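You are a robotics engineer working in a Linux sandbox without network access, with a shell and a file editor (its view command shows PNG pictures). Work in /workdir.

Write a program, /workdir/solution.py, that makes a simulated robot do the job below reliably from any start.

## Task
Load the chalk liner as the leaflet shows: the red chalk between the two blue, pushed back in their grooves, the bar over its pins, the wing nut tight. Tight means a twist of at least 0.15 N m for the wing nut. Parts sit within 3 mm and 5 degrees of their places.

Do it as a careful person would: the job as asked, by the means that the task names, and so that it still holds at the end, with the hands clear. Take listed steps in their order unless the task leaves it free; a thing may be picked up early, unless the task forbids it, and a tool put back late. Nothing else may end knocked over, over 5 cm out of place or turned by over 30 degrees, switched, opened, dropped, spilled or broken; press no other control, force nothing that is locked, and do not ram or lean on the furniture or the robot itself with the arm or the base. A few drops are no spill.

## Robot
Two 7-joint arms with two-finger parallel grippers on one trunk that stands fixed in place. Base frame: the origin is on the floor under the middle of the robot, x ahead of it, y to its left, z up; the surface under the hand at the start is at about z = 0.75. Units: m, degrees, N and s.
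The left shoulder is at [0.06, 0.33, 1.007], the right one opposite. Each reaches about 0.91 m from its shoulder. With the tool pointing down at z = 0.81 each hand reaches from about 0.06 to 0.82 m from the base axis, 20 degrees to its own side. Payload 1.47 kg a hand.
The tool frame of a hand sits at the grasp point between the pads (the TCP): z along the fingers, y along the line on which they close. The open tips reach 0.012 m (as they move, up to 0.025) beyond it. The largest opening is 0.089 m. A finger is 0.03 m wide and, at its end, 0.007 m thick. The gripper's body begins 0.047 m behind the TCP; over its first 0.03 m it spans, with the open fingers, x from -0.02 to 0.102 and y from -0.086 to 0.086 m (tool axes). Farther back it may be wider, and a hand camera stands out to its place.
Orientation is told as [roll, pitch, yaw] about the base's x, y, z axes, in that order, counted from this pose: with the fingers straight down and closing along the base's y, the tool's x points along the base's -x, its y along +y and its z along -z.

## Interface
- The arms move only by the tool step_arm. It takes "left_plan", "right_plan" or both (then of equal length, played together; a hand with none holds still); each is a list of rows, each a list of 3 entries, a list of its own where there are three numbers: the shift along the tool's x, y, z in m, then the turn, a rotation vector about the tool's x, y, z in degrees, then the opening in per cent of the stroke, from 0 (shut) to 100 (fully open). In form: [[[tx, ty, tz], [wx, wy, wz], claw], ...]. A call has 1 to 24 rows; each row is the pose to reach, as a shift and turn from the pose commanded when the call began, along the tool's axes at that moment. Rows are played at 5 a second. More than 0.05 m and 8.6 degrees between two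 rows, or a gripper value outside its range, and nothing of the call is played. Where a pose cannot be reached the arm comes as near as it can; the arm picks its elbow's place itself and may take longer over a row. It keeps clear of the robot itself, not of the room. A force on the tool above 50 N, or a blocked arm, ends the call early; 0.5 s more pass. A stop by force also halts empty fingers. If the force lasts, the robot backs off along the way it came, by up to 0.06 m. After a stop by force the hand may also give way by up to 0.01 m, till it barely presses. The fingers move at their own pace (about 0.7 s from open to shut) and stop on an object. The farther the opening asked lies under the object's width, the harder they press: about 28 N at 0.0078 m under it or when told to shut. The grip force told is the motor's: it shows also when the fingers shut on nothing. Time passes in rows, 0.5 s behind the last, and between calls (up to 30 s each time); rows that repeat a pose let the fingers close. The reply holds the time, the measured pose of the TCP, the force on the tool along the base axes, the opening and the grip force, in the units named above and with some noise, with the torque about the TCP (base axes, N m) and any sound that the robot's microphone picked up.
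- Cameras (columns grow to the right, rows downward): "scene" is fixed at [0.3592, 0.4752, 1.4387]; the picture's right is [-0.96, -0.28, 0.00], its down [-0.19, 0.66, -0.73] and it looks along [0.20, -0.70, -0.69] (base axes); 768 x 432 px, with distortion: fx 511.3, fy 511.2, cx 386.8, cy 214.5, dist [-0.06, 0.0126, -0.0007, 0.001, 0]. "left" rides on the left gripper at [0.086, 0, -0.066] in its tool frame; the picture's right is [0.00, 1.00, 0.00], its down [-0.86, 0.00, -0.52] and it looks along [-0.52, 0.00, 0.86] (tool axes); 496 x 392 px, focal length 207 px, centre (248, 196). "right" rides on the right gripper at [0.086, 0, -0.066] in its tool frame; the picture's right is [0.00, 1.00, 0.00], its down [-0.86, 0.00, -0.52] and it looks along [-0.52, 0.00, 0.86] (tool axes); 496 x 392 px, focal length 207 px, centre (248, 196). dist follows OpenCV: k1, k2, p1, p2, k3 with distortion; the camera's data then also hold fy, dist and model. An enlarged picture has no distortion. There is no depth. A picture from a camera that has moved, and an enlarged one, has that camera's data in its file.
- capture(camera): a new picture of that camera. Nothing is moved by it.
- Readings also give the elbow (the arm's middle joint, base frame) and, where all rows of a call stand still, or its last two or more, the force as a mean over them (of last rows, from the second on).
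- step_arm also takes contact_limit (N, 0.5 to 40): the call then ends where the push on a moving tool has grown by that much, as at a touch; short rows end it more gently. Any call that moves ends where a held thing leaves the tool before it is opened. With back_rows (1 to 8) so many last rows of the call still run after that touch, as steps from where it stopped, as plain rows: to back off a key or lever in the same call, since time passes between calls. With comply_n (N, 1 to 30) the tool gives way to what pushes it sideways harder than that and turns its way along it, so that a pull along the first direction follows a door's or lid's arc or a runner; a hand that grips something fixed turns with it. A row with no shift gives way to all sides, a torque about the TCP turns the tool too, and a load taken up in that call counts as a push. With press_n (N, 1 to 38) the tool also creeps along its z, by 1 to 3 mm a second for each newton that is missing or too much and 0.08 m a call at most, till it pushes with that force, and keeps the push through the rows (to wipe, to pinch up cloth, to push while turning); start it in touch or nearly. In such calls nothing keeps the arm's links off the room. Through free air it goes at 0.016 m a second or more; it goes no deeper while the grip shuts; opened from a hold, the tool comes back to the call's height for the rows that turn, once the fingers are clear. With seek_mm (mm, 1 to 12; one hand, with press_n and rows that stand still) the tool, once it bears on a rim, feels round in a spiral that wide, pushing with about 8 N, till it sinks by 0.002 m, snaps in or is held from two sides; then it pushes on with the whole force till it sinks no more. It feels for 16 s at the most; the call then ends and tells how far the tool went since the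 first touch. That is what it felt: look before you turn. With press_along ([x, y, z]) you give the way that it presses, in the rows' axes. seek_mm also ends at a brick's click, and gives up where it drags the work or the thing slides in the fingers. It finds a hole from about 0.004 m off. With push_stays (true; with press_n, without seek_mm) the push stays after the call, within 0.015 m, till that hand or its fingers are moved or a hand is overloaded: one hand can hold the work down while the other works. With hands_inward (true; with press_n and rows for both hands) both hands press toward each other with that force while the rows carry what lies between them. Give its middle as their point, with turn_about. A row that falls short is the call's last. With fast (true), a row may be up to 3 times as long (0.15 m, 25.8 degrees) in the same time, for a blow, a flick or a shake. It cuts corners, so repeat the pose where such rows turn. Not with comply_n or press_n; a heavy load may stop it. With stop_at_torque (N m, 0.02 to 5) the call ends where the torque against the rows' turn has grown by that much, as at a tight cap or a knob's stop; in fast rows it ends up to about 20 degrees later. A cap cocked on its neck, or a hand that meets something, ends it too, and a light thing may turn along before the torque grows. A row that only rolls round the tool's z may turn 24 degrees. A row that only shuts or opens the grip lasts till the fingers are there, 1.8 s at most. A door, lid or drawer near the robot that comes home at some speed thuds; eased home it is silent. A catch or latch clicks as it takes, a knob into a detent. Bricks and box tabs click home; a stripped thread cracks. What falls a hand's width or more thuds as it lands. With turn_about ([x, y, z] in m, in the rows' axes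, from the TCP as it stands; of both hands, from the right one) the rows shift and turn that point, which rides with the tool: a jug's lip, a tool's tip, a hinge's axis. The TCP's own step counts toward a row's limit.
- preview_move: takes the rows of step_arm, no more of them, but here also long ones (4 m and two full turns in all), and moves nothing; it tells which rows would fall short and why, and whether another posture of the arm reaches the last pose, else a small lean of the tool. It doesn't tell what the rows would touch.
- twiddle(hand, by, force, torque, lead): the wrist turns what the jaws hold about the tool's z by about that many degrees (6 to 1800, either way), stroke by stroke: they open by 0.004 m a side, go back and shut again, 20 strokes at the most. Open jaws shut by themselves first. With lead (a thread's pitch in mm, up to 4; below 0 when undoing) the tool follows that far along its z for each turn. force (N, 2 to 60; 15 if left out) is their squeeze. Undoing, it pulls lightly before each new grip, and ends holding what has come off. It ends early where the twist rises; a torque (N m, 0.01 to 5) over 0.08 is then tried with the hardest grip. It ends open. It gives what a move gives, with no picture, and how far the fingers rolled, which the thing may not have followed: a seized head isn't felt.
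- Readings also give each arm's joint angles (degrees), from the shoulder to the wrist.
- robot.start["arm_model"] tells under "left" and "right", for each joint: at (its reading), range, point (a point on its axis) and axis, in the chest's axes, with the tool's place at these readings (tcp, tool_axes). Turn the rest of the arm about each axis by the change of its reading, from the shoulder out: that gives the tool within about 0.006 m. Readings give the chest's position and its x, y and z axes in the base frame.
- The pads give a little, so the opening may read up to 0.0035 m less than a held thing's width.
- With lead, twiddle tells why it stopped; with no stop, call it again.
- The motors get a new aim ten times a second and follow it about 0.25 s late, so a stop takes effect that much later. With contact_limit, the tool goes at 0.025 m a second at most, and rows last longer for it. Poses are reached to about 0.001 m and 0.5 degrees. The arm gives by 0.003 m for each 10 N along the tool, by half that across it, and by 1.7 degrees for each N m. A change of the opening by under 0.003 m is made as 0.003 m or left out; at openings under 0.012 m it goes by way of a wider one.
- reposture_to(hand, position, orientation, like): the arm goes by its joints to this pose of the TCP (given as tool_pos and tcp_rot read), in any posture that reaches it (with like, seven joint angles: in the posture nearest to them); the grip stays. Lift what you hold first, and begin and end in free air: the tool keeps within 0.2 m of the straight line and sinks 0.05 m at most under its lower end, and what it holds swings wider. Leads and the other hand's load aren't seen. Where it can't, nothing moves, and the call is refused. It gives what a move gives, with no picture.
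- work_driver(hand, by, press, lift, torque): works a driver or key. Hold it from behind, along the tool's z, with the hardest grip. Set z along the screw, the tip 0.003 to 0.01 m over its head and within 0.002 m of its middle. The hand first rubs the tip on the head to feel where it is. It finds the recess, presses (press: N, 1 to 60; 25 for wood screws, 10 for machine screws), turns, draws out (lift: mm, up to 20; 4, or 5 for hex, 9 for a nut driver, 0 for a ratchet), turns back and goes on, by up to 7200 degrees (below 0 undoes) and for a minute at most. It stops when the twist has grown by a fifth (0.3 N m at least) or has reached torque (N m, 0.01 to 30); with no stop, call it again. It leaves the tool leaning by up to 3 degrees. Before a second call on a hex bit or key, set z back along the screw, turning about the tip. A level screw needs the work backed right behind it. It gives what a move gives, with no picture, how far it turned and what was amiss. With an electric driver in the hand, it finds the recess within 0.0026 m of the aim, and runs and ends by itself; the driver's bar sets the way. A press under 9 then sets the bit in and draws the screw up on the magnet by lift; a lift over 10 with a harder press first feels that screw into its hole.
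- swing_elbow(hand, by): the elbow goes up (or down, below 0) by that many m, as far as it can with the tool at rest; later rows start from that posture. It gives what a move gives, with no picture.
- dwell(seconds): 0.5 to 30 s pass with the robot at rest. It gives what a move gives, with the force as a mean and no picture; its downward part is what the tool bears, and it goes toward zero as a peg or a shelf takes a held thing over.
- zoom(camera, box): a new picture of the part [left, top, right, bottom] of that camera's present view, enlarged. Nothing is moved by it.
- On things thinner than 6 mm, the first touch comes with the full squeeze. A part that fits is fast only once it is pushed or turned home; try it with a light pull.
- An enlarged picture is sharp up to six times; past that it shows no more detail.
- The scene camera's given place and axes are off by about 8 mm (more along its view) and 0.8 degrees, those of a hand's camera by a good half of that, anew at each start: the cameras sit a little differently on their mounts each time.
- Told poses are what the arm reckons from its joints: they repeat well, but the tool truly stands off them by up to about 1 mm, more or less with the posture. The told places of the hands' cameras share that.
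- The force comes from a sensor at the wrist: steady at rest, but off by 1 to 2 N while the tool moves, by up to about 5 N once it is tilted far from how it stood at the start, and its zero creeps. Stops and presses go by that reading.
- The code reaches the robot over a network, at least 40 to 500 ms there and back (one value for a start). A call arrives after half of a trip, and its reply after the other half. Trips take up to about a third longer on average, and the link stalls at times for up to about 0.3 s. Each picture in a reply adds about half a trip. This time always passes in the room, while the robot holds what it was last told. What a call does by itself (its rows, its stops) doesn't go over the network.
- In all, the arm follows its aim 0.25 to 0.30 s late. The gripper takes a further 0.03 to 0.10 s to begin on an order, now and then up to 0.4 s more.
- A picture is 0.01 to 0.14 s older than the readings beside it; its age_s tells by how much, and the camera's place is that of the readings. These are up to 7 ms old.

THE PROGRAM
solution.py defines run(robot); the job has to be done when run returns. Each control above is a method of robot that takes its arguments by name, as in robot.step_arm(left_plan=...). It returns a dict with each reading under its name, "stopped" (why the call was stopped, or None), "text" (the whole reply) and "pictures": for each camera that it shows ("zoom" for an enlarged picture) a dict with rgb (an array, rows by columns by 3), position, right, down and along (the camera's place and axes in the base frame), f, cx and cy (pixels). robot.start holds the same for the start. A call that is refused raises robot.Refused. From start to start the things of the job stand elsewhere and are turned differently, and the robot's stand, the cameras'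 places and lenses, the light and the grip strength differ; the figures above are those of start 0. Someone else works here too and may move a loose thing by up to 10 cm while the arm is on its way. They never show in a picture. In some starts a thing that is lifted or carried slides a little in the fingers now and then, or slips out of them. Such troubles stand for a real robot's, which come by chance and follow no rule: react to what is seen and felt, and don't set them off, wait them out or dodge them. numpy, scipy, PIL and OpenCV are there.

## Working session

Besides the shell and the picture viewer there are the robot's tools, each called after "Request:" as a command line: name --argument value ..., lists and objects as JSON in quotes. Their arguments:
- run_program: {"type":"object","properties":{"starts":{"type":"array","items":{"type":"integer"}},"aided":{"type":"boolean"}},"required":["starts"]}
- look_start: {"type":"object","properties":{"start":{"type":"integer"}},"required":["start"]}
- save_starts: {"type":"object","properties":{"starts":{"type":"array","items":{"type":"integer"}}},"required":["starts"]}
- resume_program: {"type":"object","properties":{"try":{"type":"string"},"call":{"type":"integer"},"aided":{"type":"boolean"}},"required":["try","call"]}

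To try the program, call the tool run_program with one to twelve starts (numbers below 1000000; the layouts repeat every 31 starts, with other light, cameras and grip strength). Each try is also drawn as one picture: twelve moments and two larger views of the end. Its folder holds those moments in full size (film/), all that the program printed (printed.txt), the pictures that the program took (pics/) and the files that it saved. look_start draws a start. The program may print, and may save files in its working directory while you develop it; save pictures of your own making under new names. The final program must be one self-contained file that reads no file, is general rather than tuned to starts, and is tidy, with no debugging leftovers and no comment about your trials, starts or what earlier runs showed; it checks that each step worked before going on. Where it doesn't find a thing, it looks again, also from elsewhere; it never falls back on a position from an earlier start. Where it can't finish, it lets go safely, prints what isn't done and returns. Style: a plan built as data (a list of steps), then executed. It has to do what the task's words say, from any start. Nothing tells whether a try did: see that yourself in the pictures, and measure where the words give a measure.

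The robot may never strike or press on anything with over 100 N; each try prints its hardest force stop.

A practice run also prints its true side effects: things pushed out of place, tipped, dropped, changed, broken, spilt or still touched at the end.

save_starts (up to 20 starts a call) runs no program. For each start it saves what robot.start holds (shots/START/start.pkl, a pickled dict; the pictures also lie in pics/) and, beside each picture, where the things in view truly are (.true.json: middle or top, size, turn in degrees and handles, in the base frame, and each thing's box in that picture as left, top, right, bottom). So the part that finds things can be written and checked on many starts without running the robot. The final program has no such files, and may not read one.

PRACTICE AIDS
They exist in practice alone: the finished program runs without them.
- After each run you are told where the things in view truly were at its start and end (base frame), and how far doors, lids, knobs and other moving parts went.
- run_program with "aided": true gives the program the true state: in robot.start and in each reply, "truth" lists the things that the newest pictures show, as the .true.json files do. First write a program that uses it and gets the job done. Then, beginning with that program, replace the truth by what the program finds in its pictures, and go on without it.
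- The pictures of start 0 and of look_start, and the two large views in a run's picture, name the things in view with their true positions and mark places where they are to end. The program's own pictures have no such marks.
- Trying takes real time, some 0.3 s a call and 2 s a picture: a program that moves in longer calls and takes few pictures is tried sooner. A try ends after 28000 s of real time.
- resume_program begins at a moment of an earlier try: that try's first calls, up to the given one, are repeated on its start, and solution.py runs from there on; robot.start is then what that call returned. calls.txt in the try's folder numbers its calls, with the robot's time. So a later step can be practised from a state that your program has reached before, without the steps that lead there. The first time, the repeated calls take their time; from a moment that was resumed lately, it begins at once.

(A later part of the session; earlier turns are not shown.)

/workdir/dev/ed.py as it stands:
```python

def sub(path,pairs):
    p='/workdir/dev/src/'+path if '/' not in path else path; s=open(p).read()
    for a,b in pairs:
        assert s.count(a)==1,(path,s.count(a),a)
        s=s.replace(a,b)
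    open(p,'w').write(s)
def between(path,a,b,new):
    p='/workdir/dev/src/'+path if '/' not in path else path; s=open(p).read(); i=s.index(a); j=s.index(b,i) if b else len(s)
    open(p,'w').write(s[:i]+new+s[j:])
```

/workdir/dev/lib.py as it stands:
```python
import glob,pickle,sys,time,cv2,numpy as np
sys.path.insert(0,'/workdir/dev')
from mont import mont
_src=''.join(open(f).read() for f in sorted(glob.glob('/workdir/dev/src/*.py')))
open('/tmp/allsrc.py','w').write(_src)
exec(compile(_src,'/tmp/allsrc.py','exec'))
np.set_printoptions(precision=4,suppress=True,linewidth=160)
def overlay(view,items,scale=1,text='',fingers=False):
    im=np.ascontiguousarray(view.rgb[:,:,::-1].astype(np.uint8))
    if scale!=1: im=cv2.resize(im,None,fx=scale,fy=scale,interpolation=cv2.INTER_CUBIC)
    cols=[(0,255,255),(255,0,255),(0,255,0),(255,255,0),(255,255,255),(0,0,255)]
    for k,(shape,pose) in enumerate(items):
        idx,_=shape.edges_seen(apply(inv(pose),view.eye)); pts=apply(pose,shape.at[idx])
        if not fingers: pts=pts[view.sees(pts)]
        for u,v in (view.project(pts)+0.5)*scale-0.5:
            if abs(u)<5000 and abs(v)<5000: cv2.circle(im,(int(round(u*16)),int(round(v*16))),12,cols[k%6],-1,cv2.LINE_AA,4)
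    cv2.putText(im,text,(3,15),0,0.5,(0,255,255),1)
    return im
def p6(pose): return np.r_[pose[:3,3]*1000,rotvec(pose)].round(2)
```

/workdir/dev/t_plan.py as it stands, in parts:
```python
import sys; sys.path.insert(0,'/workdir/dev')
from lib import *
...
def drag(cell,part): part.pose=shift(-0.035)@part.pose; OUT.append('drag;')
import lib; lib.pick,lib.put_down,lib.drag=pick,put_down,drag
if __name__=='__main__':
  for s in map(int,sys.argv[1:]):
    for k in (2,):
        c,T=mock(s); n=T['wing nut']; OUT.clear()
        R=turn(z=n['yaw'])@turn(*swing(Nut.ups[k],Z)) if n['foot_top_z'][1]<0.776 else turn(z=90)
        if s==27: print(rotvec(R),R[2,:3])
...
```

```bash
cd /workdir; python3 - <<'EOF'
import sys; sys.path.insert(0,'/workdir/dev')
from ed import *
sub('/workdir/dev/t_plan.py',[("if __name__=='__main__':","import lib; lib.pick,lib.put_down,lib.drag=pick,put_down,drag\nif __name__=='__main__':"),
("for k in (1,):","for k in (2,):"),("Nut.ups[k]*(1,-1,1)","Nut.ups[k]")])
EOF
timeout 550 python3 dev/t_plan.py 27 1 4 6 9 14 16 17 18 22 28
```

```text
[ 90.5433 -30.7173 -54.0243] [-0.28    0.9599 -0.015 ]
27 2 0.4s l c1.7 z[ 0.  0. -1.] put z[ 0.9  0.3 -0.3] x[ 0.4 -0.   0.9] w-68; l c0.0 z[ 0.  0. -1.]
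1 2 27.7s drag; drag; drag; drag; drag; the wing nut could not be taken so as to fit
4 2 14.3s drag; l c1.4 z[ 0.  0. -1.] put z[-0. -0. -1.] x[ 0.3 -1.  -0. ] w30; l c1.7 z[ 0.  0. -1.] put z[ 0.3 -0.9 -0.3] x[ 0.  -0.4  0.9] w36; l c0.0 z[ 0.  0. -1.]
6 2 13.6s drag; l c1.4 z[ 0.  0. -1.] put z[-0.  0. -1.] x[ 0.3 -1.  -0. ] w19; l c1.7 z[ 0.  0. -1.] put z[ 0.9  0.3 -0.3] x[ 0.4 -0.   0.9] w-68; l c0.0 z[ 0.  0. -1.]
9 2 26.2s drag; drag; drag; r c1.6 z[ 0.  0. -1.] put z[-0. -0. -1.] x[-0.3  1.   0. ] w-51; r c1.7 z[ 0.  0. -1.] put z[ 0.3 -0.9 -0.3] x[ 0.  -0.4  0.9] w137; the wing nut could not be taken so as to fit
14 2 20.8s drag; drag; drag; l c1.6 z[ 0.  0. -1.] put z[-0.  0. -1.] x[-1.   0.2  0. ] w140; l c1.7 z[ 0.  0. -1.] put z[ 0.9  0.3 -0.3] x[ 0.4 -0.   0.9] w-65; the wing nut could not be taken so as to fit
16 2 13.1s drag; l c1.4 z[ 0.  0. -1.] put z[-0. -0. -1.] x[-0.3  1.   0. ] w-153; l c1.7 z[ 0.  0. -1.] put z[ 0.3 -0.9 -0.3] x[ 0.  -0.4  0.9] w34; l c0.0 z[ 0.  0. -1.]
17 2 6.8s l c1.4 z[ 0.  0. -1.] put z[ 0.  0. -1.] x[-1.   0.2 -0. ] w143; l c1.7 z[ 0.  0. -1.] put z[ 0.9  0.3 -0.3] x[ 0.4 -0.   0.9] w-64; l c0.0 z[ 0.  0. -1.]
18 2 6.7s l c1.4 z[ 0.  0. -1.] put z[ 0. -0. -1.] x[ 0.3 -1.   0. ] w18; l c1.7 z[ 0.  0. -1.] put z[ 0.9  0.3 -0.3] x[ 0.4 -0.   0.9] w-68; l c0.0 z[ 0.  0. -1.]
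22 2 18.5s drag; drag; l c1.7 z[ 0.  0. -1.] put z[-0. -0. -1.] x[-0.3  1.  -0. ] w-146; l c1.7 z[ 0.  0. -1.] put z[ 0.3 -0.9 -0.3] x[ 0.  -0.4  0.9] w39; l c0.0 z[ 0.  0. -1.]
28 2 28.5s drag; drag; drag; drag; drag; the wing nut could not be taken so as to fit
```

```bash
cd /workdir; wc -l dev/src/*.py; cat dev/build.sh; cat dev/src/a_geom.py dev/src/b_hand.py
```

```text
  286 dev/src/a_geom.py
  166 dev/src/b_hand.py
  257 dev/src/c_view.py
  161 dev/src/d_parts.py
  223 dev/src/e_cell.py
  208 dev/src/f_handle.py
  421 dev/src/g_steps.py
   53 dev/src/z_plan.py
 1775 total
#!/bin/bash
cd /workdir
if [ "$1" = final ]; then cat dev/src/*.py > solution.py; else cat dev/src/*.py dev/hooks.py $1 > solution.py; fi
python3 -c "import solution" && wc -l solution.py
"""Load the chalk liner: three chalks into their grooves, the bar over its pins, the wing nut tight.

The job is a list of steps (PLAN, at the end of this file).  Each step is a loop of look, act and
look again, so a part that was moved, slid in the fingers or fell is found anew and fetched.
Things are found by fitting the edges of their shapes to the hand cameras' pictures.
Units are metres, degrees and newtons; a pose is a 4 x 4 matrix in the base frame.
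"""
from collections import Counter, namedtuple
from functools import lru_cache, partial
from itertools import islice, product

import cv2
import numpy as np
from numpy.linalg import inv, norm
from scipy.ndimage import gaussian_filter1d
from scipy.optimize import least_squares
from scipy.spatial import ConvexHull
from scipy.spatial.transform import Rotation

MM = 0.001
X, Y, Z = np.eye(3)


class Setback(Exception):
    """An action did not work out; the step it belongs to looks again and starts over."""


# ---------------------------------------------------------------------------------- poses

def rot(vector):
    return Rotation.from_rotvec(np.asarray(vector, float), degrees=True).as_matrix()


def rotvec(matrix):
    return Rotation.from_matrix(matrix[:3, :3]).as_rotvec(degrees=True)


def frame(place=(0, 0, 0), axes=np.eye(3)):
    pose = np.eye(4)
    pose[:3, :3], pose[:3, 3] = axes, place
    return pose


def shift(x=0.0, y=0.0, z=0.0):
    return frame((x, y, z))


def turn(x=0.0, y=0.0, z=0.0):
    return frame(axes=rot((x, y, z)))


def apply(pose, points):
    return np.asarray(points) @ pose[:3, :3].T + pose[:3, 3]


def unit(vector):
    return vector / (norm(vector, axis=-1, keepdims=True) + 1e-12)


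def wrap(angle, period=360.0):
    return (angle + period / 2) % period - period / 2


def azimuth(vector):
    return float(np.degrees(np.arctan2(vector[1], vector[0])))


def angle_between(a, b):
    return float(np.degrees(np.arctan2(norm(np.cross(a, b)), a @ b)))


def swing(a, b):
    """The shortest turn (a rotation vector) from direction a to direction b."""
    return unit(np.cross(a, b)) * angle_between(a, b)


def raised(pose, height):
    return shift(z=height) @ pose


DOWN = turn(y=180)      # the tool with its fingers straight down, closing along y


def tool_pose(place, yaw):
    return frame(place) @ turn(z=yaw) @ DOWN


# --------------------------------------------------------------------------------- shapes

def box(xs, ys, zs):
    return np.array(list(product(xs, ys, zs)), float)


def ring(x, y, z, radius, count=24):
    a = np.arange(count) * 2 * np.pi / count
    return np.c_[x + radius * np.cos(a), y + radius * np.sin(a), np.full(count, z)]


def lathe(x, y, *profile):
    """A round body about an upright axis, from (radius, height) pairs."""
    return np.vstack([ring(x, y, z, radius) for radius, z in profile])


def mirrored(outline):
    return list(outline) + [(-x, y) for x, y in outline]


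def rounded(outline, top, radius):
    """A slab with rounded edges, which stands out from the outline by their radius."""
    bend = [(radius * np.cos(a), radius * (1 - np.sin(a))) for a in np.radians((0, 30, 60, 90))]
    return np.vstack([ring(x, y, z, out, 12) for x, y in outline for out, up in bend for z in (up, top - up)])


class Shape:
    """A union of convex solids, each given by its corners in mm, with points along its edges.

    holes are (x, y, z, radius) of round openings in a face that looks along +z (or along -z
    where the radius is negative).
    """

    def __init__(self, solids, spacing=2.0, holes=()):
        self.corners = [np.asarray(solid, float) * MM for solid in solids]
        self.points = np.vstack(self.corners)
        self.low, self.high = self.points.min(axis=0), self.points.max(axis=0)
        self.middle = (self.low + self.high) / 2
        self.boxes = [(corners.min(axis=0), corners.max(axis=0)) for corners in self.corners]
        hulls = [ConvexHull(corners) for corners in self.corners]
        self.planes = [np.unique(hull.equations.round(7), axis=0) for hull in hulls]
        rows = [row for hull in hulls for row in self._edge_points(hull, spacing * MM)]
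        for x, y, z, radius in holes:
            rim = ring(0, 0, 0, 1.0, 20)
            rows += [np.r_[(np.array([x, y, z]) + abs(radius) * r) * MM, np.cross(Z, r),
                           np.sign(radius) * Z, np.sign(radius) * Z, 1] for r in rim]
        rows = np.array(rows)
        at, one, other = rows[:, 0:3], rows[:, 6:9], rows[:, 9:12]
        aside = 0.2 * MM * (one - other)
        seam = (self.distance(at + aside) < -1e-5) | (self.distance(at - aside) < -1e-5)
        rows = rows[~seam & (self.distance(at) > -1e-5)]
        self.at, self.along, self.one, self.other = np.split(rows[:, :12], 4, axis=1)
        self.sharp = rows[:, 12] > 0

    @staticmethod
    def _edge_points(hull, spacing):
        """Rows of: a point, the edge's direction, the two faces' normals, whether it is sharp."""
        for face, neighbours in enumerate(hull.neighbors):
            for k, neighbour in enumerate(neighbours):
                one, other = hull.equations[face, :3], hull.equations[neighbour, :3]
                if neighbour < face or one @ other > 0.9999:
                    continue
                a, b = hull.points[np.delete(hull.simplices[face], k)]
                count = max(1, round(norm(b - a) / spacing))
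                for t in (np.arange(count) + 0.5) / count:
                    yield np.r_[a + (b - a) * t, unit(b - a), one, other, one @ other < 0.8]

    def distance(self, points, enough=MM):
        """A lower bound on each point's distance from the shape, up to enough; negative inside."""
        least = np.full(len(points), enough)
        for (low, high), p in zip(self.boxes, self.planes):
            near = ((points > low - enough) & (points < high + enough)).all(axis=1)
            least[near] = np.minimum(least[near], (points[near] @ p[:, :3].T + p[:, 3]).max(axis=1))
        return least

    def height(self, points):
        """The shape's top over or under each point; minus infinity beside it."""
        tops = []
        for p in self.planes:
            beyond = points[:, :2] @ p[:, :2].T + p[:, 3]
            up = p[:, 2] > 1e-6
            top = (-beyond[:, up] / p[up, 2]).min(axis=1)
            tops.append(np.where((beyond + top[:, None] * p[:, 2]).max(axis=1) < 1e-6, top, -np.inf))
        return np.max(tops, axis=0)

    def hides(self, eye, points):
        """Which of the points lie behind the shape as seen from eye."""
        hidden = np.zeros(len(points), bool)
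        rays = points - eye
        for (low, high), p in zip(self.boxes, self.planes):
            near = norm(np.cross(unit(rays), (low + high) / 2 - eye), axis=1) < norm(high - low) / 2
            start = p[:, :3] @ eye + p[:, 3] + 0.1 * MM
            rate = rays[near] @ p[:, :3].T
            t = -start / np.where(np.abs(rate) < 1e-12, 1e-12, rate)
            enters = np.where(rate < 0, t, 0.0).max(axis=1)
            hidden[near] |= enters < np.where(rate >= 0, t, 1.0).min(axis=1).clip(max=1.0)
        return hidden

    def edges_seen(self, eye):
        """Indices of the edge points that face eye, and which of them lie on an outline."""
        one = ((eye - self.at) * self.one).sum(axis=1) > 0
        other = ((eye - self.at) * self.other).sum(axis=1) > 0
        index = np.nonzero((one != other) | (self.sharp & one))[0]
        index = index[~self.hides(eye, self.at[index])]
        return index, (one != other)[index]


def gap(shape, pose, other, other_pose, enough=15 * MM):
    """The room between two shapes, as far as it is less than enough."""
    room = enough
    apart = norm(apply(pose, shape.middle) - apply(other_pose, other.middle))
    if apart > (norm(shape.high - shape.low) + norm(other.high - other.low)) / 2 + enough:
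        return room
    for one, two, between in ((shape, other, inv(other_pose) @ pose), (other, shape, inv(pose) @ other_pose)):
        points = apply(between, np.r_[one.at, one.points])
        points = points[((points > two.low - enough) & (points < two.high + enough)).all(axis=1)]
        if len(points):
            room = min(room, two.distance(points, enough).min())
    return room


# The board's frame: the middle of the mat on the board's top, x toward the rim and the leaflet.
BOARD_THICKNESS = 12 * MM
MAT_HALF, MAT_TOP = np.array([65, 120]) * MM, 1 * MM
MAT = Shape([box((-65, 65), (-120, 120), (0.4, 1))], spacing=6)
BOARD = Shape(
    [box((-90, 130), (-275, 265), (-12, 0)), box((122, 130), (-275, 265), (0, 16)),
     box((-65, 65), (-120, 120), (0, 1))]
    + [box((-68, 68), (y - 4, y + 4), (0, 8)) for y in (-235, -185)]
    + [box((x + side * 6, x + side * 8.5), (y - 4, y + 4), (8, 12))
       for x, y, side in product((-44, 1, 46), (-235, -185), (-1, 1))]
    + [box((x - 4, x + 4), (162, 228), (0, 8)) for x in (-40, 30)], spacing=8)
SURROUNDINGS = Shape(
    [box((-900, 900), (-900, 900), (-100, -12)),
     [(x, y, z) for x, z in ((135, -12), (330, 255), (330, -12)) for y in (-290, 290)]], spacing=500)

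# The holder's frame: under the middle of its head's rear edge, y along the handle.
HOLDER_TOP, GROOVE_FLOOR, GROOVE_END, GROOVE_PITCH = 16 * MM, 10 * MM, -22 * MM, 35 * MM
STUD_Y, STUD_TOP = -13 * MM, 36 * MM
HEAD = rounded(mirrored([(48.5, -68.4), (48.5, -1.6)]), 16.1, 1.6)
HOLDER = Shape(
    [HEAD.clip(max=(99, 99, 10)), HEAD.clip(min=(-99, -22, 10)), box((-48, 48), (-5.1, -0.3), (15, 20))]
    + [HEAD.clip((left, -99, 10), (right, -22, 99))
       for left, right in ((-99, -40.3), (-29.7, -5.3), (5.3, 29.7), (40.3, 99))]
    + [rounded(mirrored(outline), 16, 2.8) for outline in (
        [(47.5, -2.8), (13.8, 6.4)], [(11, 0), (8.5, 41)], [(8.5, 41), (11.7, 93), (10.2, 99), (4, 103.3)])]
    + [lathe(x, -13, (2.5, 15), (2.5, 31.3), (1.6, 32.3)) for x in (-35, 35)]
    + [lathe(0, -13, (3, 15), (3, 35.1), (2.1, 36.1))],
    holes=[(0, 92.8, 16.1, 2.8)])

# A chalk's frame: its middle, x along it.
CHALK_HALF, CHALK_RADIUS = 40 * MM, 5 * MM
CHALK = Shape([lathe(0, 0, (4.4, -40), (5, -39.3), (5, 39.3), (4.4, 40))[:, ::-1]])

# The bar's frame: its middle, x along it, the holes toward +y.
BAR_HALF, BAR_HOLES_Y = np.array([50, 22.5, 4]) * MM, 9.5 * MM
BAR = Shape([box((-50, 50), (-22.5, 22.5), (-4, 4))],
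            holes=[(x, 9.5, 4, radius) for x, radius in ((-35, 3.1), (0, 3.6), (35, 3.1))])

# The nut's frame: the middle of its foot, z along its bore, x from wing to wing.
WING_TIP = np.array([17.4, 0, 10.5]) * MM
WING = [(5.2, 1.8), (11.3, 3.3), (17.4, 10.3), (16.8, 15.6), (15.2, 17.3), (11.6, 17.3), (4.6, 8.6)]
NUT = Shape([lathe(0, 0, (6.5, 0), (5.2, 9))]
            + [[(side * r, y, z) for r, z in WING for y in (-1.4, 1.4)] for side in (-1, 1)],
            spacing=1.0, holes=[(0, 0, 9, 3.2), (0, 0, 0, -3.2)])

# Where the parts belong, in the holder's frame.
CHALK_SEATS = [shift(x, GROOVE_END - CHALK_HALF, GROOVE_FLOOR + CHALK_RADIUS) @ turn(z=90)
               for x in (-GROOVE_PITCH, 0, GROOVE_PITCH)]
BAR_SEAT = shift(0, STUD_Y - BAR_HOLES_Y, GROOVE_FLOOR + 2 * CHALK_RADIUS + BAR_HALF[2])
NUT_SEAT = shift(0, STUD_Y, BAR_SEAT[2, 3] + BAR_HALF[2])
NUT_START = shift(0, STUD_Y, STUD_TOP)

# The gripper, in the tool's frame.
STROKE, FINGER_HALF = 88.8 * MM, 15.3 * MM
GIVE = 0.3 * MM     # by how much the arm gives along the tool for each newton
GRIPPER = Shape([box((-20, 102), (-86, 86), (-77, -47)), box((-30, 118), (-60, 60), (-110, -66)),
                 box((-50, 50), (-50, 50), (-290, -110))], spacing=15)
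CAMERA = frame((0.0865, 0, -0.0664), rot((0, -31.14, 0)) @ rot((0, 0, 90)))


def tip_reach(opening):
    """How far the fingertips stand beyond the TCP; they swing on an arc as they open."""
    return float(np.interp(opening, np.array([0, 10, 20, 35, 50, 70, 89]) * MM,
                           np.array([24.2, 24.8, 24.9, 24.3, 22.7, 18.5, 13]) * MM))


@lru_cache(maxsize=None)
def fingers(opening):
    """The fingers and their links at an opening in whole mm."""
    half, tip = FINGER_HALF / MM, tip_reach(opening * MM) / MM
    return Shape([box((-width, width), side * (opening / 2 + np.array([inner, outer])), (tip - back, tip - front))
                  for side in (-1, 1)
                  for width, inner, outer, front, back in ((half, 0, 7, 0, 62), (half, 0, 13, 17, 62),
                                                           (18, 0, 20, 40, 72), (18, -4, 34, 55, 85))], spacing=3)


def fingers_at(opening):
    return fingers(round(opening / MM))


# --------------------------------------------------------------------------------- motion

ROOMY_POSTURE = [-85, 45, 85, 115, -40, 75, -60]      # elbow outward, all joints far from their ends


class Hand:
    """One arm: its last readings, moves to poses in the base frame, and its camera."""

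    def __init__(self, robot, side):
        self.robot, self.side = robot, side
        self.sense = 1 if side == "right" else -1
        model = robot.start["arm_model"][side]
        points = np.array(model["point"])
        self.shoulder = points[0] + robot.start["chest position"]
        self.length = norm(points[3] - points[1]) + norm(points[4] - points[3])
        wrist = np.array(model["tool_axes"]) @ (np.array(model["tcp"]) - points[5])
        self.wrist_aside, self.wrist_back = norm(wrist[:2]), wrist[2]
        self.mount = np.eye(4)      # the camera's true pose in its told frame
        self.read(robot.start)
        self.asked = min(self.opening, STROKE)

    def read(self, reply):
        def reading(name):
            return reply[f"{self.side}_{name}"]
        axes = Rotation.from_euler("xyz", reading("tcp_rot"), degrees=True).as_matrix()
        self.pose = frame(reading("tool_pos"), axes) @ DOWN
        self.force = np.array(reply.get(f"{self.side}_mean force", reading("contact_force")))
        self.moment = np.array(reading("moment"))
        self.opening, self.squeeze = reading("width"), reading("gripper_force")
        self.joints = reading("joint angles")
        self.wrist = self.sense * self.joints[6]
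        self.stopped = reply.get("stopped")

    @property
    def place(self):
        return self.pose[:3, 3]

    @property
    def holding(self):
        return self.squeeze > 6 and self.opening > max(self.asked + 0.5 * MM, 1.2 * MM)

    @property
    def cramped(self):
        """Whether the arm has drifted into a posture in which a joint may run into its end."""
        return self.joints[1] < 0 or max(abs(self.joints[k]) for k in (0, 2, 4)) > 145

    def spare_reach(self, pose):
        """How much farther the arm could stretch at this pose of the tool."""
        way = pose[:3, :3].T @ (pose[:3, 3] - self.shoulder) - self.wrist_back * Z
        return self.length - np.hypot(norm(way[:2]) - self.wrist_aside, way[2])

    def wrist_at(self, pose):
        """Roughly the last joint's angle at this pose; it grows with a turn about the tool's z."""
        outward = unit((pose[:3, 3] - self.shoulder) * (1, 1, 0))
        return wrap(15 * self.sense - azimuth(pose[:3, :3].T @ rot(swing(-Z, pose[:3, 2])) @ outward))

    def can(self, pose):
        """Whether the arm takes this pose with ease, and with its wrist well above the tool."""
        way = pose[:3, 3] - self.shoulder
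        return (self.spare_reach(pose) > 7 * MM and norm(way[:2]) > 0.25
                and abs(self.wrist_at(pose)) < 155 and unit(way[:2]) @ pose[:2, 2] < 0.72)

    def drawn_in(self, pose, spare=15 * MM):
        """The pose, brought toward the shoulder as far as it lies out of reach."""
        for _ in range(100):
            if self.spare_reach(pose) >= spare:
                break
            pose = frame(5 * MM * unit((self.shoulder - pose[:3, 3]) * (1, 1, 0))) @ pose
        return pose

    def call(self, control, **arguments):
        try:
            self.read(control(**arguments))
        except self.robot.Refused as refusal:
            raise Setback(f"a move was refused: {refusal}") from refusal
        return self.stopped

    def play(self, rows, **options):
        """Plays rows of (shift, turn) in the tool's axes; tells why it stopped early, if it did."""
        claw = float(np.clip(100 * self.asked / STROKE, 0, 100))
        plan = [[[float(v) for v in way], [float(v) for v in angle], claw] for way, angle in rows]
        return self.call(self.robot.step_arm, **{f"{self.side}_plan": plan}, **options)

    def reposture(self, goal):
        angles = Rotation.from_matrix((goal @ DOWN)[:3, :3]).as_euler("xyz", degrees=True)
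        self.call(self.robot.reposture_to, hand=self.side, position=goal[:3, 3].tolist(),
                  orientation=angles.tolist(), like=ROOMY_POSTURE)

    def rest(self, rows=3, **options):
        return self.play([(np.zeros(3), np.zeros(3))] * rows, **options)

    def jaws(self, opening):
        self.asked = opening
        self.rest(1)

    def spin(self, angle, step=20.0, **options):
        """Rolls the tool about its own z, which is clockwise from above when it points down."""
        count = int(np.ceil(abs(angle) / step))
        return self.play([(np.zeros(3), Z * angle * (k + 1) / count) for k in range(count)], **options)

    def ease(self):
        """Takes back a downward push, which is stored in the arm's give."""
        if self.force[2] > 1.5:
            self.play([(-Z * GIVE * (self.force[2] - 0.5) * share, np.zeros(3)) for share in (0.5, 1, 1)])

    def route(self, start, goal, step, wrist=None):
        """Poses on the straight way, rolling the way round that keeps the wrist inside its range."""
        lean = swing(start[:3, 2], goal[:3, 2])
        roll = rotvec((rot(lean) @ start[:3, :3]).T @ goal[:3, :3])[2]
        way = goal[:3, 3] - start[:3, 3]

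        def on_the_way(t, roll):
            return frame(start[:3, 3] + way * t, rot(lean * t) @ start[:3, :3] @ rot(Z * roll * t))

        wrist = self.wrist_at(start) if wrist is None else wrist
        wrist += wrap(self.wrist_at(on_the_way(1, 0)) - self.wrist_at(start))
        if abs(roll) > 10 or abs(wrist + roll) > 200:
            roll += 360 * round((self.wrist_at(goal) - wrist - roll) / 360)
        count = int(max(1, np.ceil(norm(way) / step), np.ceil(np.hypot(norm(lean), roll) / 8)))
        return [on_the_way(k / count, roll) for k in range(1, count + 1)]

    def move(self, goal, step=0.04, **options):
        poses = self.route(self.pose, goal, step, self.wrist)
        for part in np.array_split(poses, int(np.ceil(len(poses) / 22))):
            if self.play([(pose[:3, 3], rotvec(pose)) for pose in inv(self.pose) @ part], **options):
                break
        return self.stopped

    def off(self, goal):
        """The distance and the angle between the tool and a pose."""
        return norm(goal[:3, 3] - self.place), norm(rotvec(inv(self.pose) @ goal))

    def go(self, goal, within=2 * MM, step=0.04):
        """A move through free air that has to arrive."""
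        for attempt in range(3):
            if self.move(goal, step):
                raise Setback(f"the {self.side} hand was stopped: {self.stopped}")
            distance, angle = self.off(goal)
            if distance < within * (1 + attempt) and angle < within / MM + attempt:
                return
        if distance > 4 * MM or angle > 3:
            raise Setback(f"the {self.side} hand falls short of its pose")

    def feel(self, goal, force, step=3 * MM):
        """Moves slowly toward a pose; tells whether it was stopped on the way."""
        return bool(self.move(goal, step, contact_limit=force))

    def picture(self):
        return self._view(self.robot.capture(camera=self.side)["pictures"][self.side])

    def close_up(self, points):
        """An enlarged picture that just holds these points."""
        whole = self.robot.start["pictures"][self.side]
        size = np.array(whole["rgb"].shape[1::-1], float)
        seen = apply(inv(self.pose @ CAMERA @ self.mount), points)
        pixels = seen[:, :2] / seen[:, 2:].clip(min=0.01) * whole["f"] + (whole["cx"], whole["cy"])
        low, high = pixels.min(axis=0).clip(0, size), pixels.max(axis=0).clip(0, size)
        half = size / 2 * np.clip(((high - low) / size).max(), 1 / 5.5, 1)
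        middle = ((low + high) / 2).clip(half, size - half)
        corners = [int(round(v)) for v in (*(middle - half), *(middle + half))]
        return self._view(self.robot.zoom(camera=self.side, box=corners)["pictures"]["zoom"])

    def _view(self, picture):
        return View(picture, self.mount, self.opening)
```

```bash
cd /workdir; cat dev/src/c_view.py dev/src/d_parts.py
```

```text
# -------------------------------------------------------------------------------- pictures

class View:
    """A picture with its camera; for a hand camera also the tool's pose and the fingers."""

    def __init__(self, picture, mount=None, opening=None):
        self.rgb = np.asarray(picture["rgb"], np.float32)
        u, _, v = np.linalg.svd(np.c_[picture["right"], picture["down"], picture["along"]])
        self.told = frame(picture["position"], u @ v)
        self.pose = self.told if mount is None else self.told @ mount
        self.f, self.centre = picture["f"], np.array([picture["cx"], picture["cy"]]) - 0.5
        self.tool = self.told @ inv(CAMERA)
        self.fingers = [] if opening is None else [(fingers_at(opening), self.tool)]

    @property
    def eye(self):
        return self.pose[:3, 3]

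    def project(self, points):
        seen = apply(inv(self.pose), points)
        return seen[..., :2] / seen[..., 2:].clip(min=1e-3) * self.f + self.centre

    def on_level(self, pixels, height):
        """Where the rays through these pixels meet a level plane."""
        rays = np.c_[(np.atleast_2d(pixels) - self.centre) / self.f, np.ones(len(np.atleast_2d(pixels)))]
        rays = rays @ self.pose[:3, :3].T
        return self.eye + rays * ((height - self.eye[2]) / rays[:, 2:].clip(max=-1e-3))

    def inside(self, pixels, margin=1.0):
        return ((pixels >= margin) & (pixels <= np.array(self.rgb.shape[1::-1]) - 1 - margin)).all(axis=-1)

    def sees(self, points, others=()):
        """Which points are in the picture, and behind neither the fingers nor the other things."""
        seen = self.inside(self.project(points))
        for shape, pose in [*self.fingers, *others]:
            back = inv(pose)
            seen &= ~shape.hides(apply(back, self.eye), apply(back, points))
        return seen

    def sample(self, image, pixels):
        pixels = np.asarray(pixels, np.float32)
        return cv2.remap(image, pixels[..., 0], pixels[..., 1], cv2.INTER_LINEAR,
                         borderMode=cv2.BORDER_REPLICATE)

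    def from_above(self, image, corner, counts, pitch, height):
        """The image laid flat on a level plane (rows along x), and where it is known."""
        x, y = np.meshgrid(*(corner[k] + np.arange(counts[k]) * pitch for k in (0, 1)), indexing="ij")
        pixels = self.project(np.stack([x, y, np.full_like(x, height)], axis=-1))
        clear = np.ones(self.rgb.shape[:2], np.float32)
        for shape, pose in self.fingers:
            for corners in shape.corners:
                outline = self.project(apply(pose, corners)).clip(-5000, 5000).astype(np.int32)
                cv2.fillConvexPoly(clear, cv2.convexHull(outline), 0)
        return self.sample(image, pixels), self.inside(pixels) & (self.sample(clear, pixels) > 0.99)


def ramp(value, low, high):
    return np.clip((value - low) / (high - low), 0, 1).astype(np.float32)


def tint(rgb, one, other):
    """By how much one colour channel exceeds another, whatever the brightness."""
    return (rgb[..., one] - rgb[..., other]) / (rgb[..., one] + rgb[..., other] + 20)


def green(rgb):
    return ramp(tint(rgb, 1, 0), 0.0, 0.06) * ramp(tint(rgb, 1, 2), -0.06, -0.02)


def red(rgb):
    return ramp(tint(rgb, 0, 1), 0.20, 0.30) * ramp(tint(rgb, 1, 2), 0.22, 0.14) * ramp(rgb[..., 0], 50, 80)


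def blue(rgb):
    return ramp(tint(rgb, 2, 0), 0.12, 0.24) * ramp(tint(rgb, 2, 1), 0.04, 0.10)


def brass(rgb):
    return ramp(tint(rgb, 1, 2), 0.26, 0.36) * ramp(tint(rgb, 0, 1), 0.26, 0.20)


# -------------------------------------------------------------------- fitting shapes' edges

Fit = namedtuple("Fit", "pose score count")
Edges = namedtuple("Edges", "points pixels normals slope scale offsets weights")
CONTRAST = np.array([[0.33, 0.33, 0.33], [1.0, -1.0, 0.0], [0.5, 0.5, -1.0]], np.float32).T
PEAKS = 4


def find_edges(view, shape, pose, reach, others=(), colour=None):
    """Looks across each of the shape's visible edge points for edges in the picture.

    Gives up to PEAKS offsets (m) with weights for each point, and slope: how far the point moves
    across its edge for a shift in space.  With colour, an outline has to have that colour inside.
    """
    index, outline = shape.edges_seen(apply(inv(pose), view.eye))
    points = apply(pose, shape.at[index])
    seen = view.sees(points, others)
    index, outline, points = index[seen], outline[seen], points[seen]
    if not len(index):
        return None
    pixels = view.project(points)
    scale = norm(points - view.eye, axis=1) / view.f
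    tangents = unit(view.project(points + 1e-4 * shape.along[index] @ pose[:3, :3].T) - pixels)
    normals = tangents[:, ::-1] * (1, -1)
    slope = np.stack([((view.project(points + 1e-5 * axis) - pixels) * normals).sum(axis=1)
                      for axis in np.eye(3)], axis=1) * scale[:, None] / 1e-5
    outward = (shape.one[index] + shape.other[index]) @ pose[:3, :3].T
    sign = np.where((slope * outward).sum(axis=1) < 0, -1.0, 1.0)[:, None]
    normals, slope = normals * sign, slope * sign

    span = int(np.clip(reach / np.median(scale), 2, 70)) + 4
    steps = np.arange(-span, span + 0.25, 0.5)
    lines = pixels[:, None] + normals[:, None] * steps[:, None]
    profile = np.mean([view.sample(view.rgb, lines + side * tangents[:, None]) for side in (-1, 0, 1)], axis=0)
    plain = profile * colour(profile)[..., None] if colour in (red, blue) else profile
    change = 2 * norm(gaussian_filter1d(plain, 1.8, axis=1, order=1) @ CONTRAST, axis=2)
    strength = change / (gaussian_filter1d(profile.mean(axis=2), 4, axis=1) + 20)
    strength = strength ** 2 / (strength ** 2 + 0.04 ** 2)
    if colour is not None:
        within = gaussian_filter1d(colour(profile), 1.5, axis=1)
        drop = (np.roll(within, 5, axis=1) - np.roll(within, -5, axis=1)).clip(0, 1)
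        strength *= np.where(outline[:, None], 0.3 + 0.7 * drop, 1.0)
    before, after = np.roll(change, 1, axis=1), np.roll(change, -1, axis=1)
    strength *= (change > before) & (change >= after) & (np.abs(steps) < span - 2) & view.inside(lines, 2)
    exact = steps + 0.25 * (before - after) / (before + after - 2 * change).clip(max=-1e-6)
    best = np.argsort(-strength * (1 - 0.3 * np.abs(steps) / span), axis=1)[:, :PEAKS]
    return Edges(points, pixels, normals, slope, scale,
                 np.take_along_axis(exact, best, 1) * scale[:, None], np.take_along_axis(strength, best, 1))


def agreement(edges, moved, width):
    """How well each peak matches its edge point after that has moved across by so much."""
    width = np.maximum(width, 0.8 * edges.scale)[:, None]
    return edges.weights * np.exp(-0.5 * ((moved[..., None] - edges.offsets) / width) ** 2)


def fit(views, shape, pose, slack, others=(), colour=None, axes=np.eye(3), pivot=None, rounds=4):
    """Moves a shape till its edges lie on those in the pictures.

    slack holds how far off it may be: three shifts (mm) along and three turns about the axes.
    """
    slack = np.asarray(slack, float) * np.repeat([MM, np.pi / 180], 3)
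    pivot = shape.middle if pivot is None else pivot
    random, total = np.random.default_rng(0), np.zeros(6)
    score, count = 0.0, 0
    for stage in range(rounds):
        centre, spread = apply(pose, pivot), 0.3 ** stage
        radius = norm(shape.at - pivot, axis=1).max()
        reach = spread * (norm(slack[:3]) + 0.7 * radius * slack[3:].max()) + 0.7 * MM
        found = [find_edges(view, shape, pose, reach, others, colour) for view in views]
        found = [edges for edges in found if edges]
        if not found:
            return Fit(pose, 0.0, 0)
        edges = Edges(*(np.concatenate(field) for field in zip(*found)))
        effect = np.c_[edges.slope @ axes, np.cross(edges.points - centre, edges.slope) @ axes] * slack
        width = max(0.12 * reach, 0.15 * MM)
        some = Edges(*(field[::1 + len(effect) // 300] for field in edges))
        trials = np.r_[np.zeros((1, 6)), random.uniform(-spread, spread, (500, 6))]
        merit = agreement(some, trials @ effect[::1 + len(effect) // 300].T, 1.5 * width).max(axis=2).sum(axis=1)
        results = [settle(edges, effect, trial, total, width) for trial in trials[np.argsort(-merit)[:4]]]
        score, step = max(results, key=lambda result: result[0])
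        total, count = total + step, len(effect)
        step = step * slack
        pose = frame(centre + axes @ step[:3], rot(np.degrees(axes @ step[3:]))) @ frame(-centre) @ pose
    return Fit(pose, score, count)


def settle(edges, effect, step, total, width):
    """Reweighted least squares from one guess; gives the mean agreement and the step."""
    for narrowing in (1.5, 1.2, 1, 1, 0.8, 0.7, 0.6, 0.6):
        match = agreement(edges, effect @ step, width * narrowing)
        best = match.argmax(axis=1)[:, None]
        weight = np.take_along_axis(match, best, 1) / np.maximum(width, edges.scale)[:, None] ** 2
        target = np.take_along_axis(edges.offsets, best, 1)[:, 0]
        step = np.linalg.solve(effect.T @ (effect * weight) + 4 * np.eye(6),
                               (effect * weight).T @ target - 4 * total)
    return float(agreement(edges, effect @ step, max(width, 0.25 * MM)).max(axis=1).mean()), step


def edge_directions(image, known):
    """Two layers: how clear an edge each pixel is, times cosine and sine of twice its direction."""
    image = cv2.GaussianBlur(image, (0, 0), 0.7)
    channels = (image @ CONTRAST) / (image.mean(axis=2, keepdims=True) + 20)
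    down, across = (cv2.Sobel(channels, cv2.CV_32F, *order) / 8 for order in ((0, 1), (1, 0)))
    whole = (down ** 2 + across ** 2).sum(axis=2) + 0.02 ** 2
    known = cv2.erode(known.astype(np.uint8), np.ones((5, 5), np.uint8))
    return [(layer.sum(axis=2) / whole * known).astype(np.float32)
            for layer in (across ** 2 - down ** 2, -2 * down * across)]


def best_matches(layers, draw, yaws, corner, pitch, count):
    """Slides a turned pattern over top-down layers; gives the best (score, x, y, yaw) apart."""
    best = np.full(layers[0].shape, -np.inf, np.float32)
    best_yaw = np.zeros_like(best)
    for yaw in yaws:
        score = sum(cv2.filter2D(layer, -1, pattern, borderType=cv2.BORDER_CONSTANT)
                    for layer, pattern in zip(layers, draw(yaw)))
        best_yaw[score > best] = yaw
        best = np.maximum(best, score)
    matches = []
    for _ in range(count):
        i, j = np.unravel_index(best.argmax(), best.shape)
        matches.append((float(best[i, j]), corner[0] + i * pitch, corner[1] + j * pitch, float(best_yaw[i, j])))
        cv2.circle(best, (int(j), int(i)), int(0.008 / pitch), -1e6, -1)
    return matches


def find_mat(views, height):
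    """The green mat's pose, roughly: the best green rectangle of its size within reach."""
    corner, pitch, counts = (0.2, -0.6), 4 * MM, (200, 300)
    laid = [view.from_above(green(view.rgb), corner, counts, pitch, height) for view in views]
    layer = sum((2 * image - 1) * known for image, known in laid) / np.maximum(sum(known * 1.0 for _, known in laid), 1)
    grid = np.stack(np.meshgrid(*[np.arange(-42, 43) * pitch] * 2, indexing="ij"), axis=-1)

    def draw(yaw):
        out = (np.abs(grid @ rot(Z * yaw)[:2, :2]) - MAT_HALF).max(axis=-1)
        inner, outer = (out < 0) & (out > -0.016), (out > 0) & (out < 0.016)
        return [(inner / inner.sum() - outer / outer.sum()).astype(np.float32) / 2]

    score, x, y, yaw = best_matches([layer.astype(np.float32)], draw, range(-60, 61, 4), corner, pitch, 1)[0]
    return Fit(shift(x, y, height - MAT_TOP) @ turn(z=yaw), score, 0)


def calibrate(views, board):
    """The camera's true mounting and the board's pose, from several views of the mat's edges.

    The board's height is taken as known.  Also gives the edges' median miss in pixels.
    """
    def unpack(v):
        return (frame(v[:3] * MM, rot(v[3:6] / 10)),
                frame(board[:3, 3] + np.r_[v[6:8], 0] * MM, rot(Z * v[8] / 10) @ board[:3, :3]))

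    def misses(v):
        mount, pose = unpack(v)
        rows = []
        for view, (points, pixels, normals) in zip(views, marks):
            view.pose = view.told @ mount
            rows.append(((view.project(apply(pose, points)) - pixels) * normals).sum(axis=1))
        return np.concatenate(rows + [v[:6] * 0.05])

    marks = []
    for view in views:
        own = fit([view], MAT, board, (20, 20, 12, 1.5, 1.5, 5), colour=green)
        edges = find_edges(view, MAT, own.pose, 1 * MM, colour=green)
        if edges is None or own.score < 0.25:
            marks.append((np.zeros((0, 3)), np.zeros((0, 2)), np.zeros((0, 2))))
            continue
        good = (edges.weights[:, 0] > 0.6) & (np.abs(edges.offsets[:, 0]) < 1.5 * edges.scale)
        pixels = edges.pixels + edges.normals * (edges.offsets[:, :1] / edges.scale[:, None])
        marks.append((apply(inv(own.pose), edges.points[good]), pixels[good], edges.normals[good]))
    if sum(len(points) > 30 for points, _, _ in marks) < 3:
        raise Setback("the mat is not seen well enough to calibrate the camera")
    result = least_squares(misses, np.zeros(9), loss="soft_l1", f_scale=0.5)
    return (*unpack(result.x), float(np.median(np.abs(misses(result.x)))))


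# ---------------------------------------------------------------------------------- parts

# A way to hold a part: a point between the pads and the closing line in the part's frame, the width
# there, by how much less the jaws are asked to open, how far the fingertips may reach beyond that
# point (mm), how poor a hold it is, and by how much the part may shift in it (slacks for a fit).
Hold = namedtuple("Hold", "point line width squeeze depths cost shifts",
                  defaults=(0, ((3, 1.5, 2, 1.5, 3, 1.5), (9, 1.5, 6, 3, 20, 3))))
GOOD_FIT = 0.45


class Part:
    """A loose thing: its shape, the ways to hold it, and where it was last seen.

    ups are the directions in its frame that point up when it rests; feet are the points under
    which it is borne.
    """
    shape, holds, symmetries, ups, feet = None, (), (np.eye(4),), (Z,), None

    def __init__(self, name, colour=None):
        self.name, self.colour, self.pose = name, colour, None

    @property
    def place(self):
        return apply(self.pose, self.shape.middle)

    def tidy(self, pose, up=Z):
        """Of the poses that look alike, the one that is most nearly right side up."""
        return pose

    def put(self, pose, level):
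        """The pose lowered or raised till the part rests on what is under it."""
        return raised(pose, level(apply(pose, self.feet)) - apply(pose, self.shape.points)[:, 2].min())

    def resting(self, pose, level):
        """The pose next to this one in which the part would rest."""
        up = max((pose[:3, :3] @ same[:3, :3] @ up for up, same in product(self.ups, self.symmetries)),
                 key=lambda way: way[2])
        middle = apply(pose, self.shape.middle)
        return self.put(frame(middle, rot(swing(up, Z))) @ frame(-middle) @ pose, level)

    def shown(self, views, pose, others):
        """Whether the pictures show the part's colour where it should be."""
        return True

    def blobs(self, views, level, sizes):
        """Middle and direction of the patches of the part's colour, the likeliest in size first."""
        found = []
        for view in views:
            mask = cv2.GaussianBlur(self.colour(view.rgb), (0, 0), view.f / 300) > 0.4
            mask = cv2.morphologyEx(mask.astype(np.uint8), cv2.MORPH_CLOSE, np.ones((3, 3), np.uint8),
                                    iterations=round(view.f / 200))
            count, labels, stats, _ = cv2.connectedComponentsWithStats(mask)
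            for label in np.nonzero(stats[1:, cv2.CC_STAT_AREA] > 25)[0] + 1:
                pixels = np.argwhere(labels == label)[:, ::-1]
                pixels = pixels[::1 + len(pixels) // 2000]
                points = view.on_level(pixels, level(None) + 7 * MM)
                points = view.on_level(pixels, level(points[::1 + len(points) // 30], 75) + 7 * MM)
                axes = np.linalg.eigh(np.cov(points[:, :2].T))[1][:, ::-1]
                low, high = np.percentile(points[:, :2] @ axes, (1, 99), axis=0)
                misfit = np.abs(np.log((high - low + MM) / sizes)).sum()
                if misfit < 1.8 and norm(points[0] - view.eye) < 0.5:
                    found.append((misfit, np.r_[axes @ (low + high) / 2, points[0, 2]], azimuth(axes[:, 0])))
        return [blob[1:] for blob in sorted(found, key=lambda blob: blob[0])]

    def outlines(self, views, level, heights, yaws):
        """Poses at which the part's outline, seen from above, matches edges in the pictures."""
        pitch, poses = 1.5 * MM, []
        flat = self.shape.at[:, 2] > self.face - 0.9 * MM
        flat &= (self.shape.at[:, 2] < self.face + 0.2 * MM) & (np.abs(self.shape.along[:, 2]) < 0.1)
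        marks, along = self.shape.at[flat] - self.shape.middle, self.shape.along[flat]
        size = int(norm(marks[:, :2], axis=1).max() / pitch) + 4

        def draw(yaw):
            cells = np.rint(apply(turn(z=yaw), marks)[:, :2] / pitch).astype(int) + size
            twice = 2 * (np.arctan2(along[:, 1], along[:, 0]) + np.radians(yaw))
            patterns = np.zeros((2, 2 * size + 1, 2 * size + 1), np.float32)
            for pattern, wave in zip(patterns, (np.cos(twice), np.sin(twice))):
                np.add.at(pattern, tuple(cells.T), wave / len(marks))
            return patterns

        for view, height in product(views, heights):
            height += level(None) + self.face - self.shape.low[2]
            rim = view.on_level(box((0, view.rgb.shape[1]), (0, view.rgb.shape[0]), (0,))[:, :2], height)
            low, high = (np.clip(end, view.eye - 0.27, view.eye + 0.27)[:2] for end in (rim.min(0), rim.max(0)))
            layers = edge_directions(*view.from_above(view.rgb, low, ((high - low) / pitch).astype(int) + 1,
                                                      pitch, height))
            for score, x, y, yaw in best_matches(layers, draw, yaws, low, pitch, 2):
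                pose = shift(x, y, height - self.face) @ turn(z=yaw) @ shift(*-self.shape.middle[:2])
                poses.append((score, pose))
        return [pose for _, pose in sorted(poses, key=lambda entry: -entry[0])]


class Chalk(Part):
    shape, symmetries = CHALK, (np.eye(4), turn(z=180))
    feet = np.arange(-30, 31, 3)[:, None] * X * MM
    holds = [Hold(x * MM * X, Y, 2 * CHALK_RADIUS, 4 * MM, (6.5, 3.2), cost)
             for x, cost in ((28, 0), (-28, 0), (35.5, 0.3), (-35.5, 0.3), (0, 0))]

    def tidy(self, pose, up=Z):
        side = unit(np.cross(up, pose[:3, 0]))
        return frame(pose[:3, 3], np.c_[pose[:3, 0], side, np.cross(pose[:3, 0], side)])

    def shown(self, views, pose, others):
        axis, shares = apply(pose, np.arange(-37, 38, 2)[:, None] * X * MM), []
        for view in views:
            points = axis[view.sees(axis, others)]
            if len(points):
                shares += list(self.colour(view.sample(view.rgb, view.project(points)[None]))[0] > 0.3)
        return len(shares) > 8 and np.mean(shares) > 0.9

    def guesses(self, views, level):
        for middle, yaw in self.blobs(views, level, np.array([80, 11]) * MM):
            yield [self.put(frame(middle) @ turn(z=yaw), level)]


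class Bar(Part):
    shape, face = BAR, BAR_HALF[2]
    feet = box(np.arange(-40, 41, 5), (-19.5, 19.5), (0,)) * MM
    holds = [Hold(np.zeros(3), Y, 2 * BAR_HALF[1], 8 * MM, (6.5, 2.2))]

    def tidy(self, pose, up=Z):
        return pose if pose[:3, 2] @ up > 0 else pose @ turn(y=180)

    def guesses(self, views, level):
        for pose in self.outlines(views, level, (-BOARD_THICKNESS, 0, 8 * MM), range(0, 180, 3)):
            yield [self.put(pose @ turn(z=yaw), level) for yaw in (0, 180)]


class Nut(Part):
    shape, symmetries, feet = NUT, (np.eye(4), turn(z=180)), np.array([NUT.middle])
    ups = unit(np.array([Z, (0.28, 0.96, -0.015), (-0.28, 0.96, -0.015), (0, 0.866, -0.5), -Z]))
    pinch = Hold(np.array([0, 0, 13.5]) * MM, Y, 2.8 * MM, 2.8 * MM, (3.2,), 0, ((0, 1, 4, 1, 0, 1),))
    tips = Hold(WING_TIP[2] * Z, X, 2 * WING_TIP[0], 7 * MM, (7, 4.5, 3.2), 1,
                ((3, 1.5, 2, 3, 3, 3), (5, 1.5, 5, 17, 20, 10)))
    holds = [pinch, tips]

    def shown(self, views, pose, others):
        inner, shares = apply(pose, box((-13, -9, 0, 9, 13), (0,), (7, 8, 9)) * MM), []
        for view in views:
            points = inner[view.sees(inner, others)]
            if len(points):
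                shares += list(self.colour(view.sample(view.rgb, view.project(points)[None]))[0] > 0.2)
        return not shares or np.mean(shares) > 0.25

    def guesses(self, views, level):
        rests = [turn(z=yaw) @ (turn(*swing(up, Z)) if up[2] > -0.9 else turn(x=180))
                 for up in self.ups for yaw in range(0, 360 if up[1] else 180, 30)]
        for middle, _ in self.blobs(views, level, np.array([34, 17]) * MM):
            yield [self.put(frame(middle) @ rest @ frame(-NUT.middle), level) for rest in rests]


class Holder(Part):
    shape, face = HOLDER, HOLDER_TOP
    feet = box((-40, 40), (-60, 0), (0,)) * MM
    holds = [Hold(np.array([0, 38, 8]) * MM, X, 23.5 * MM, 8 * MM, (5,))]

    def guesses(self, views, level):
        for pose in self.outlines(views, level, (MAT_TOP,), range(0, 360, 3)):
            yield [self.put(pose, level)]
```

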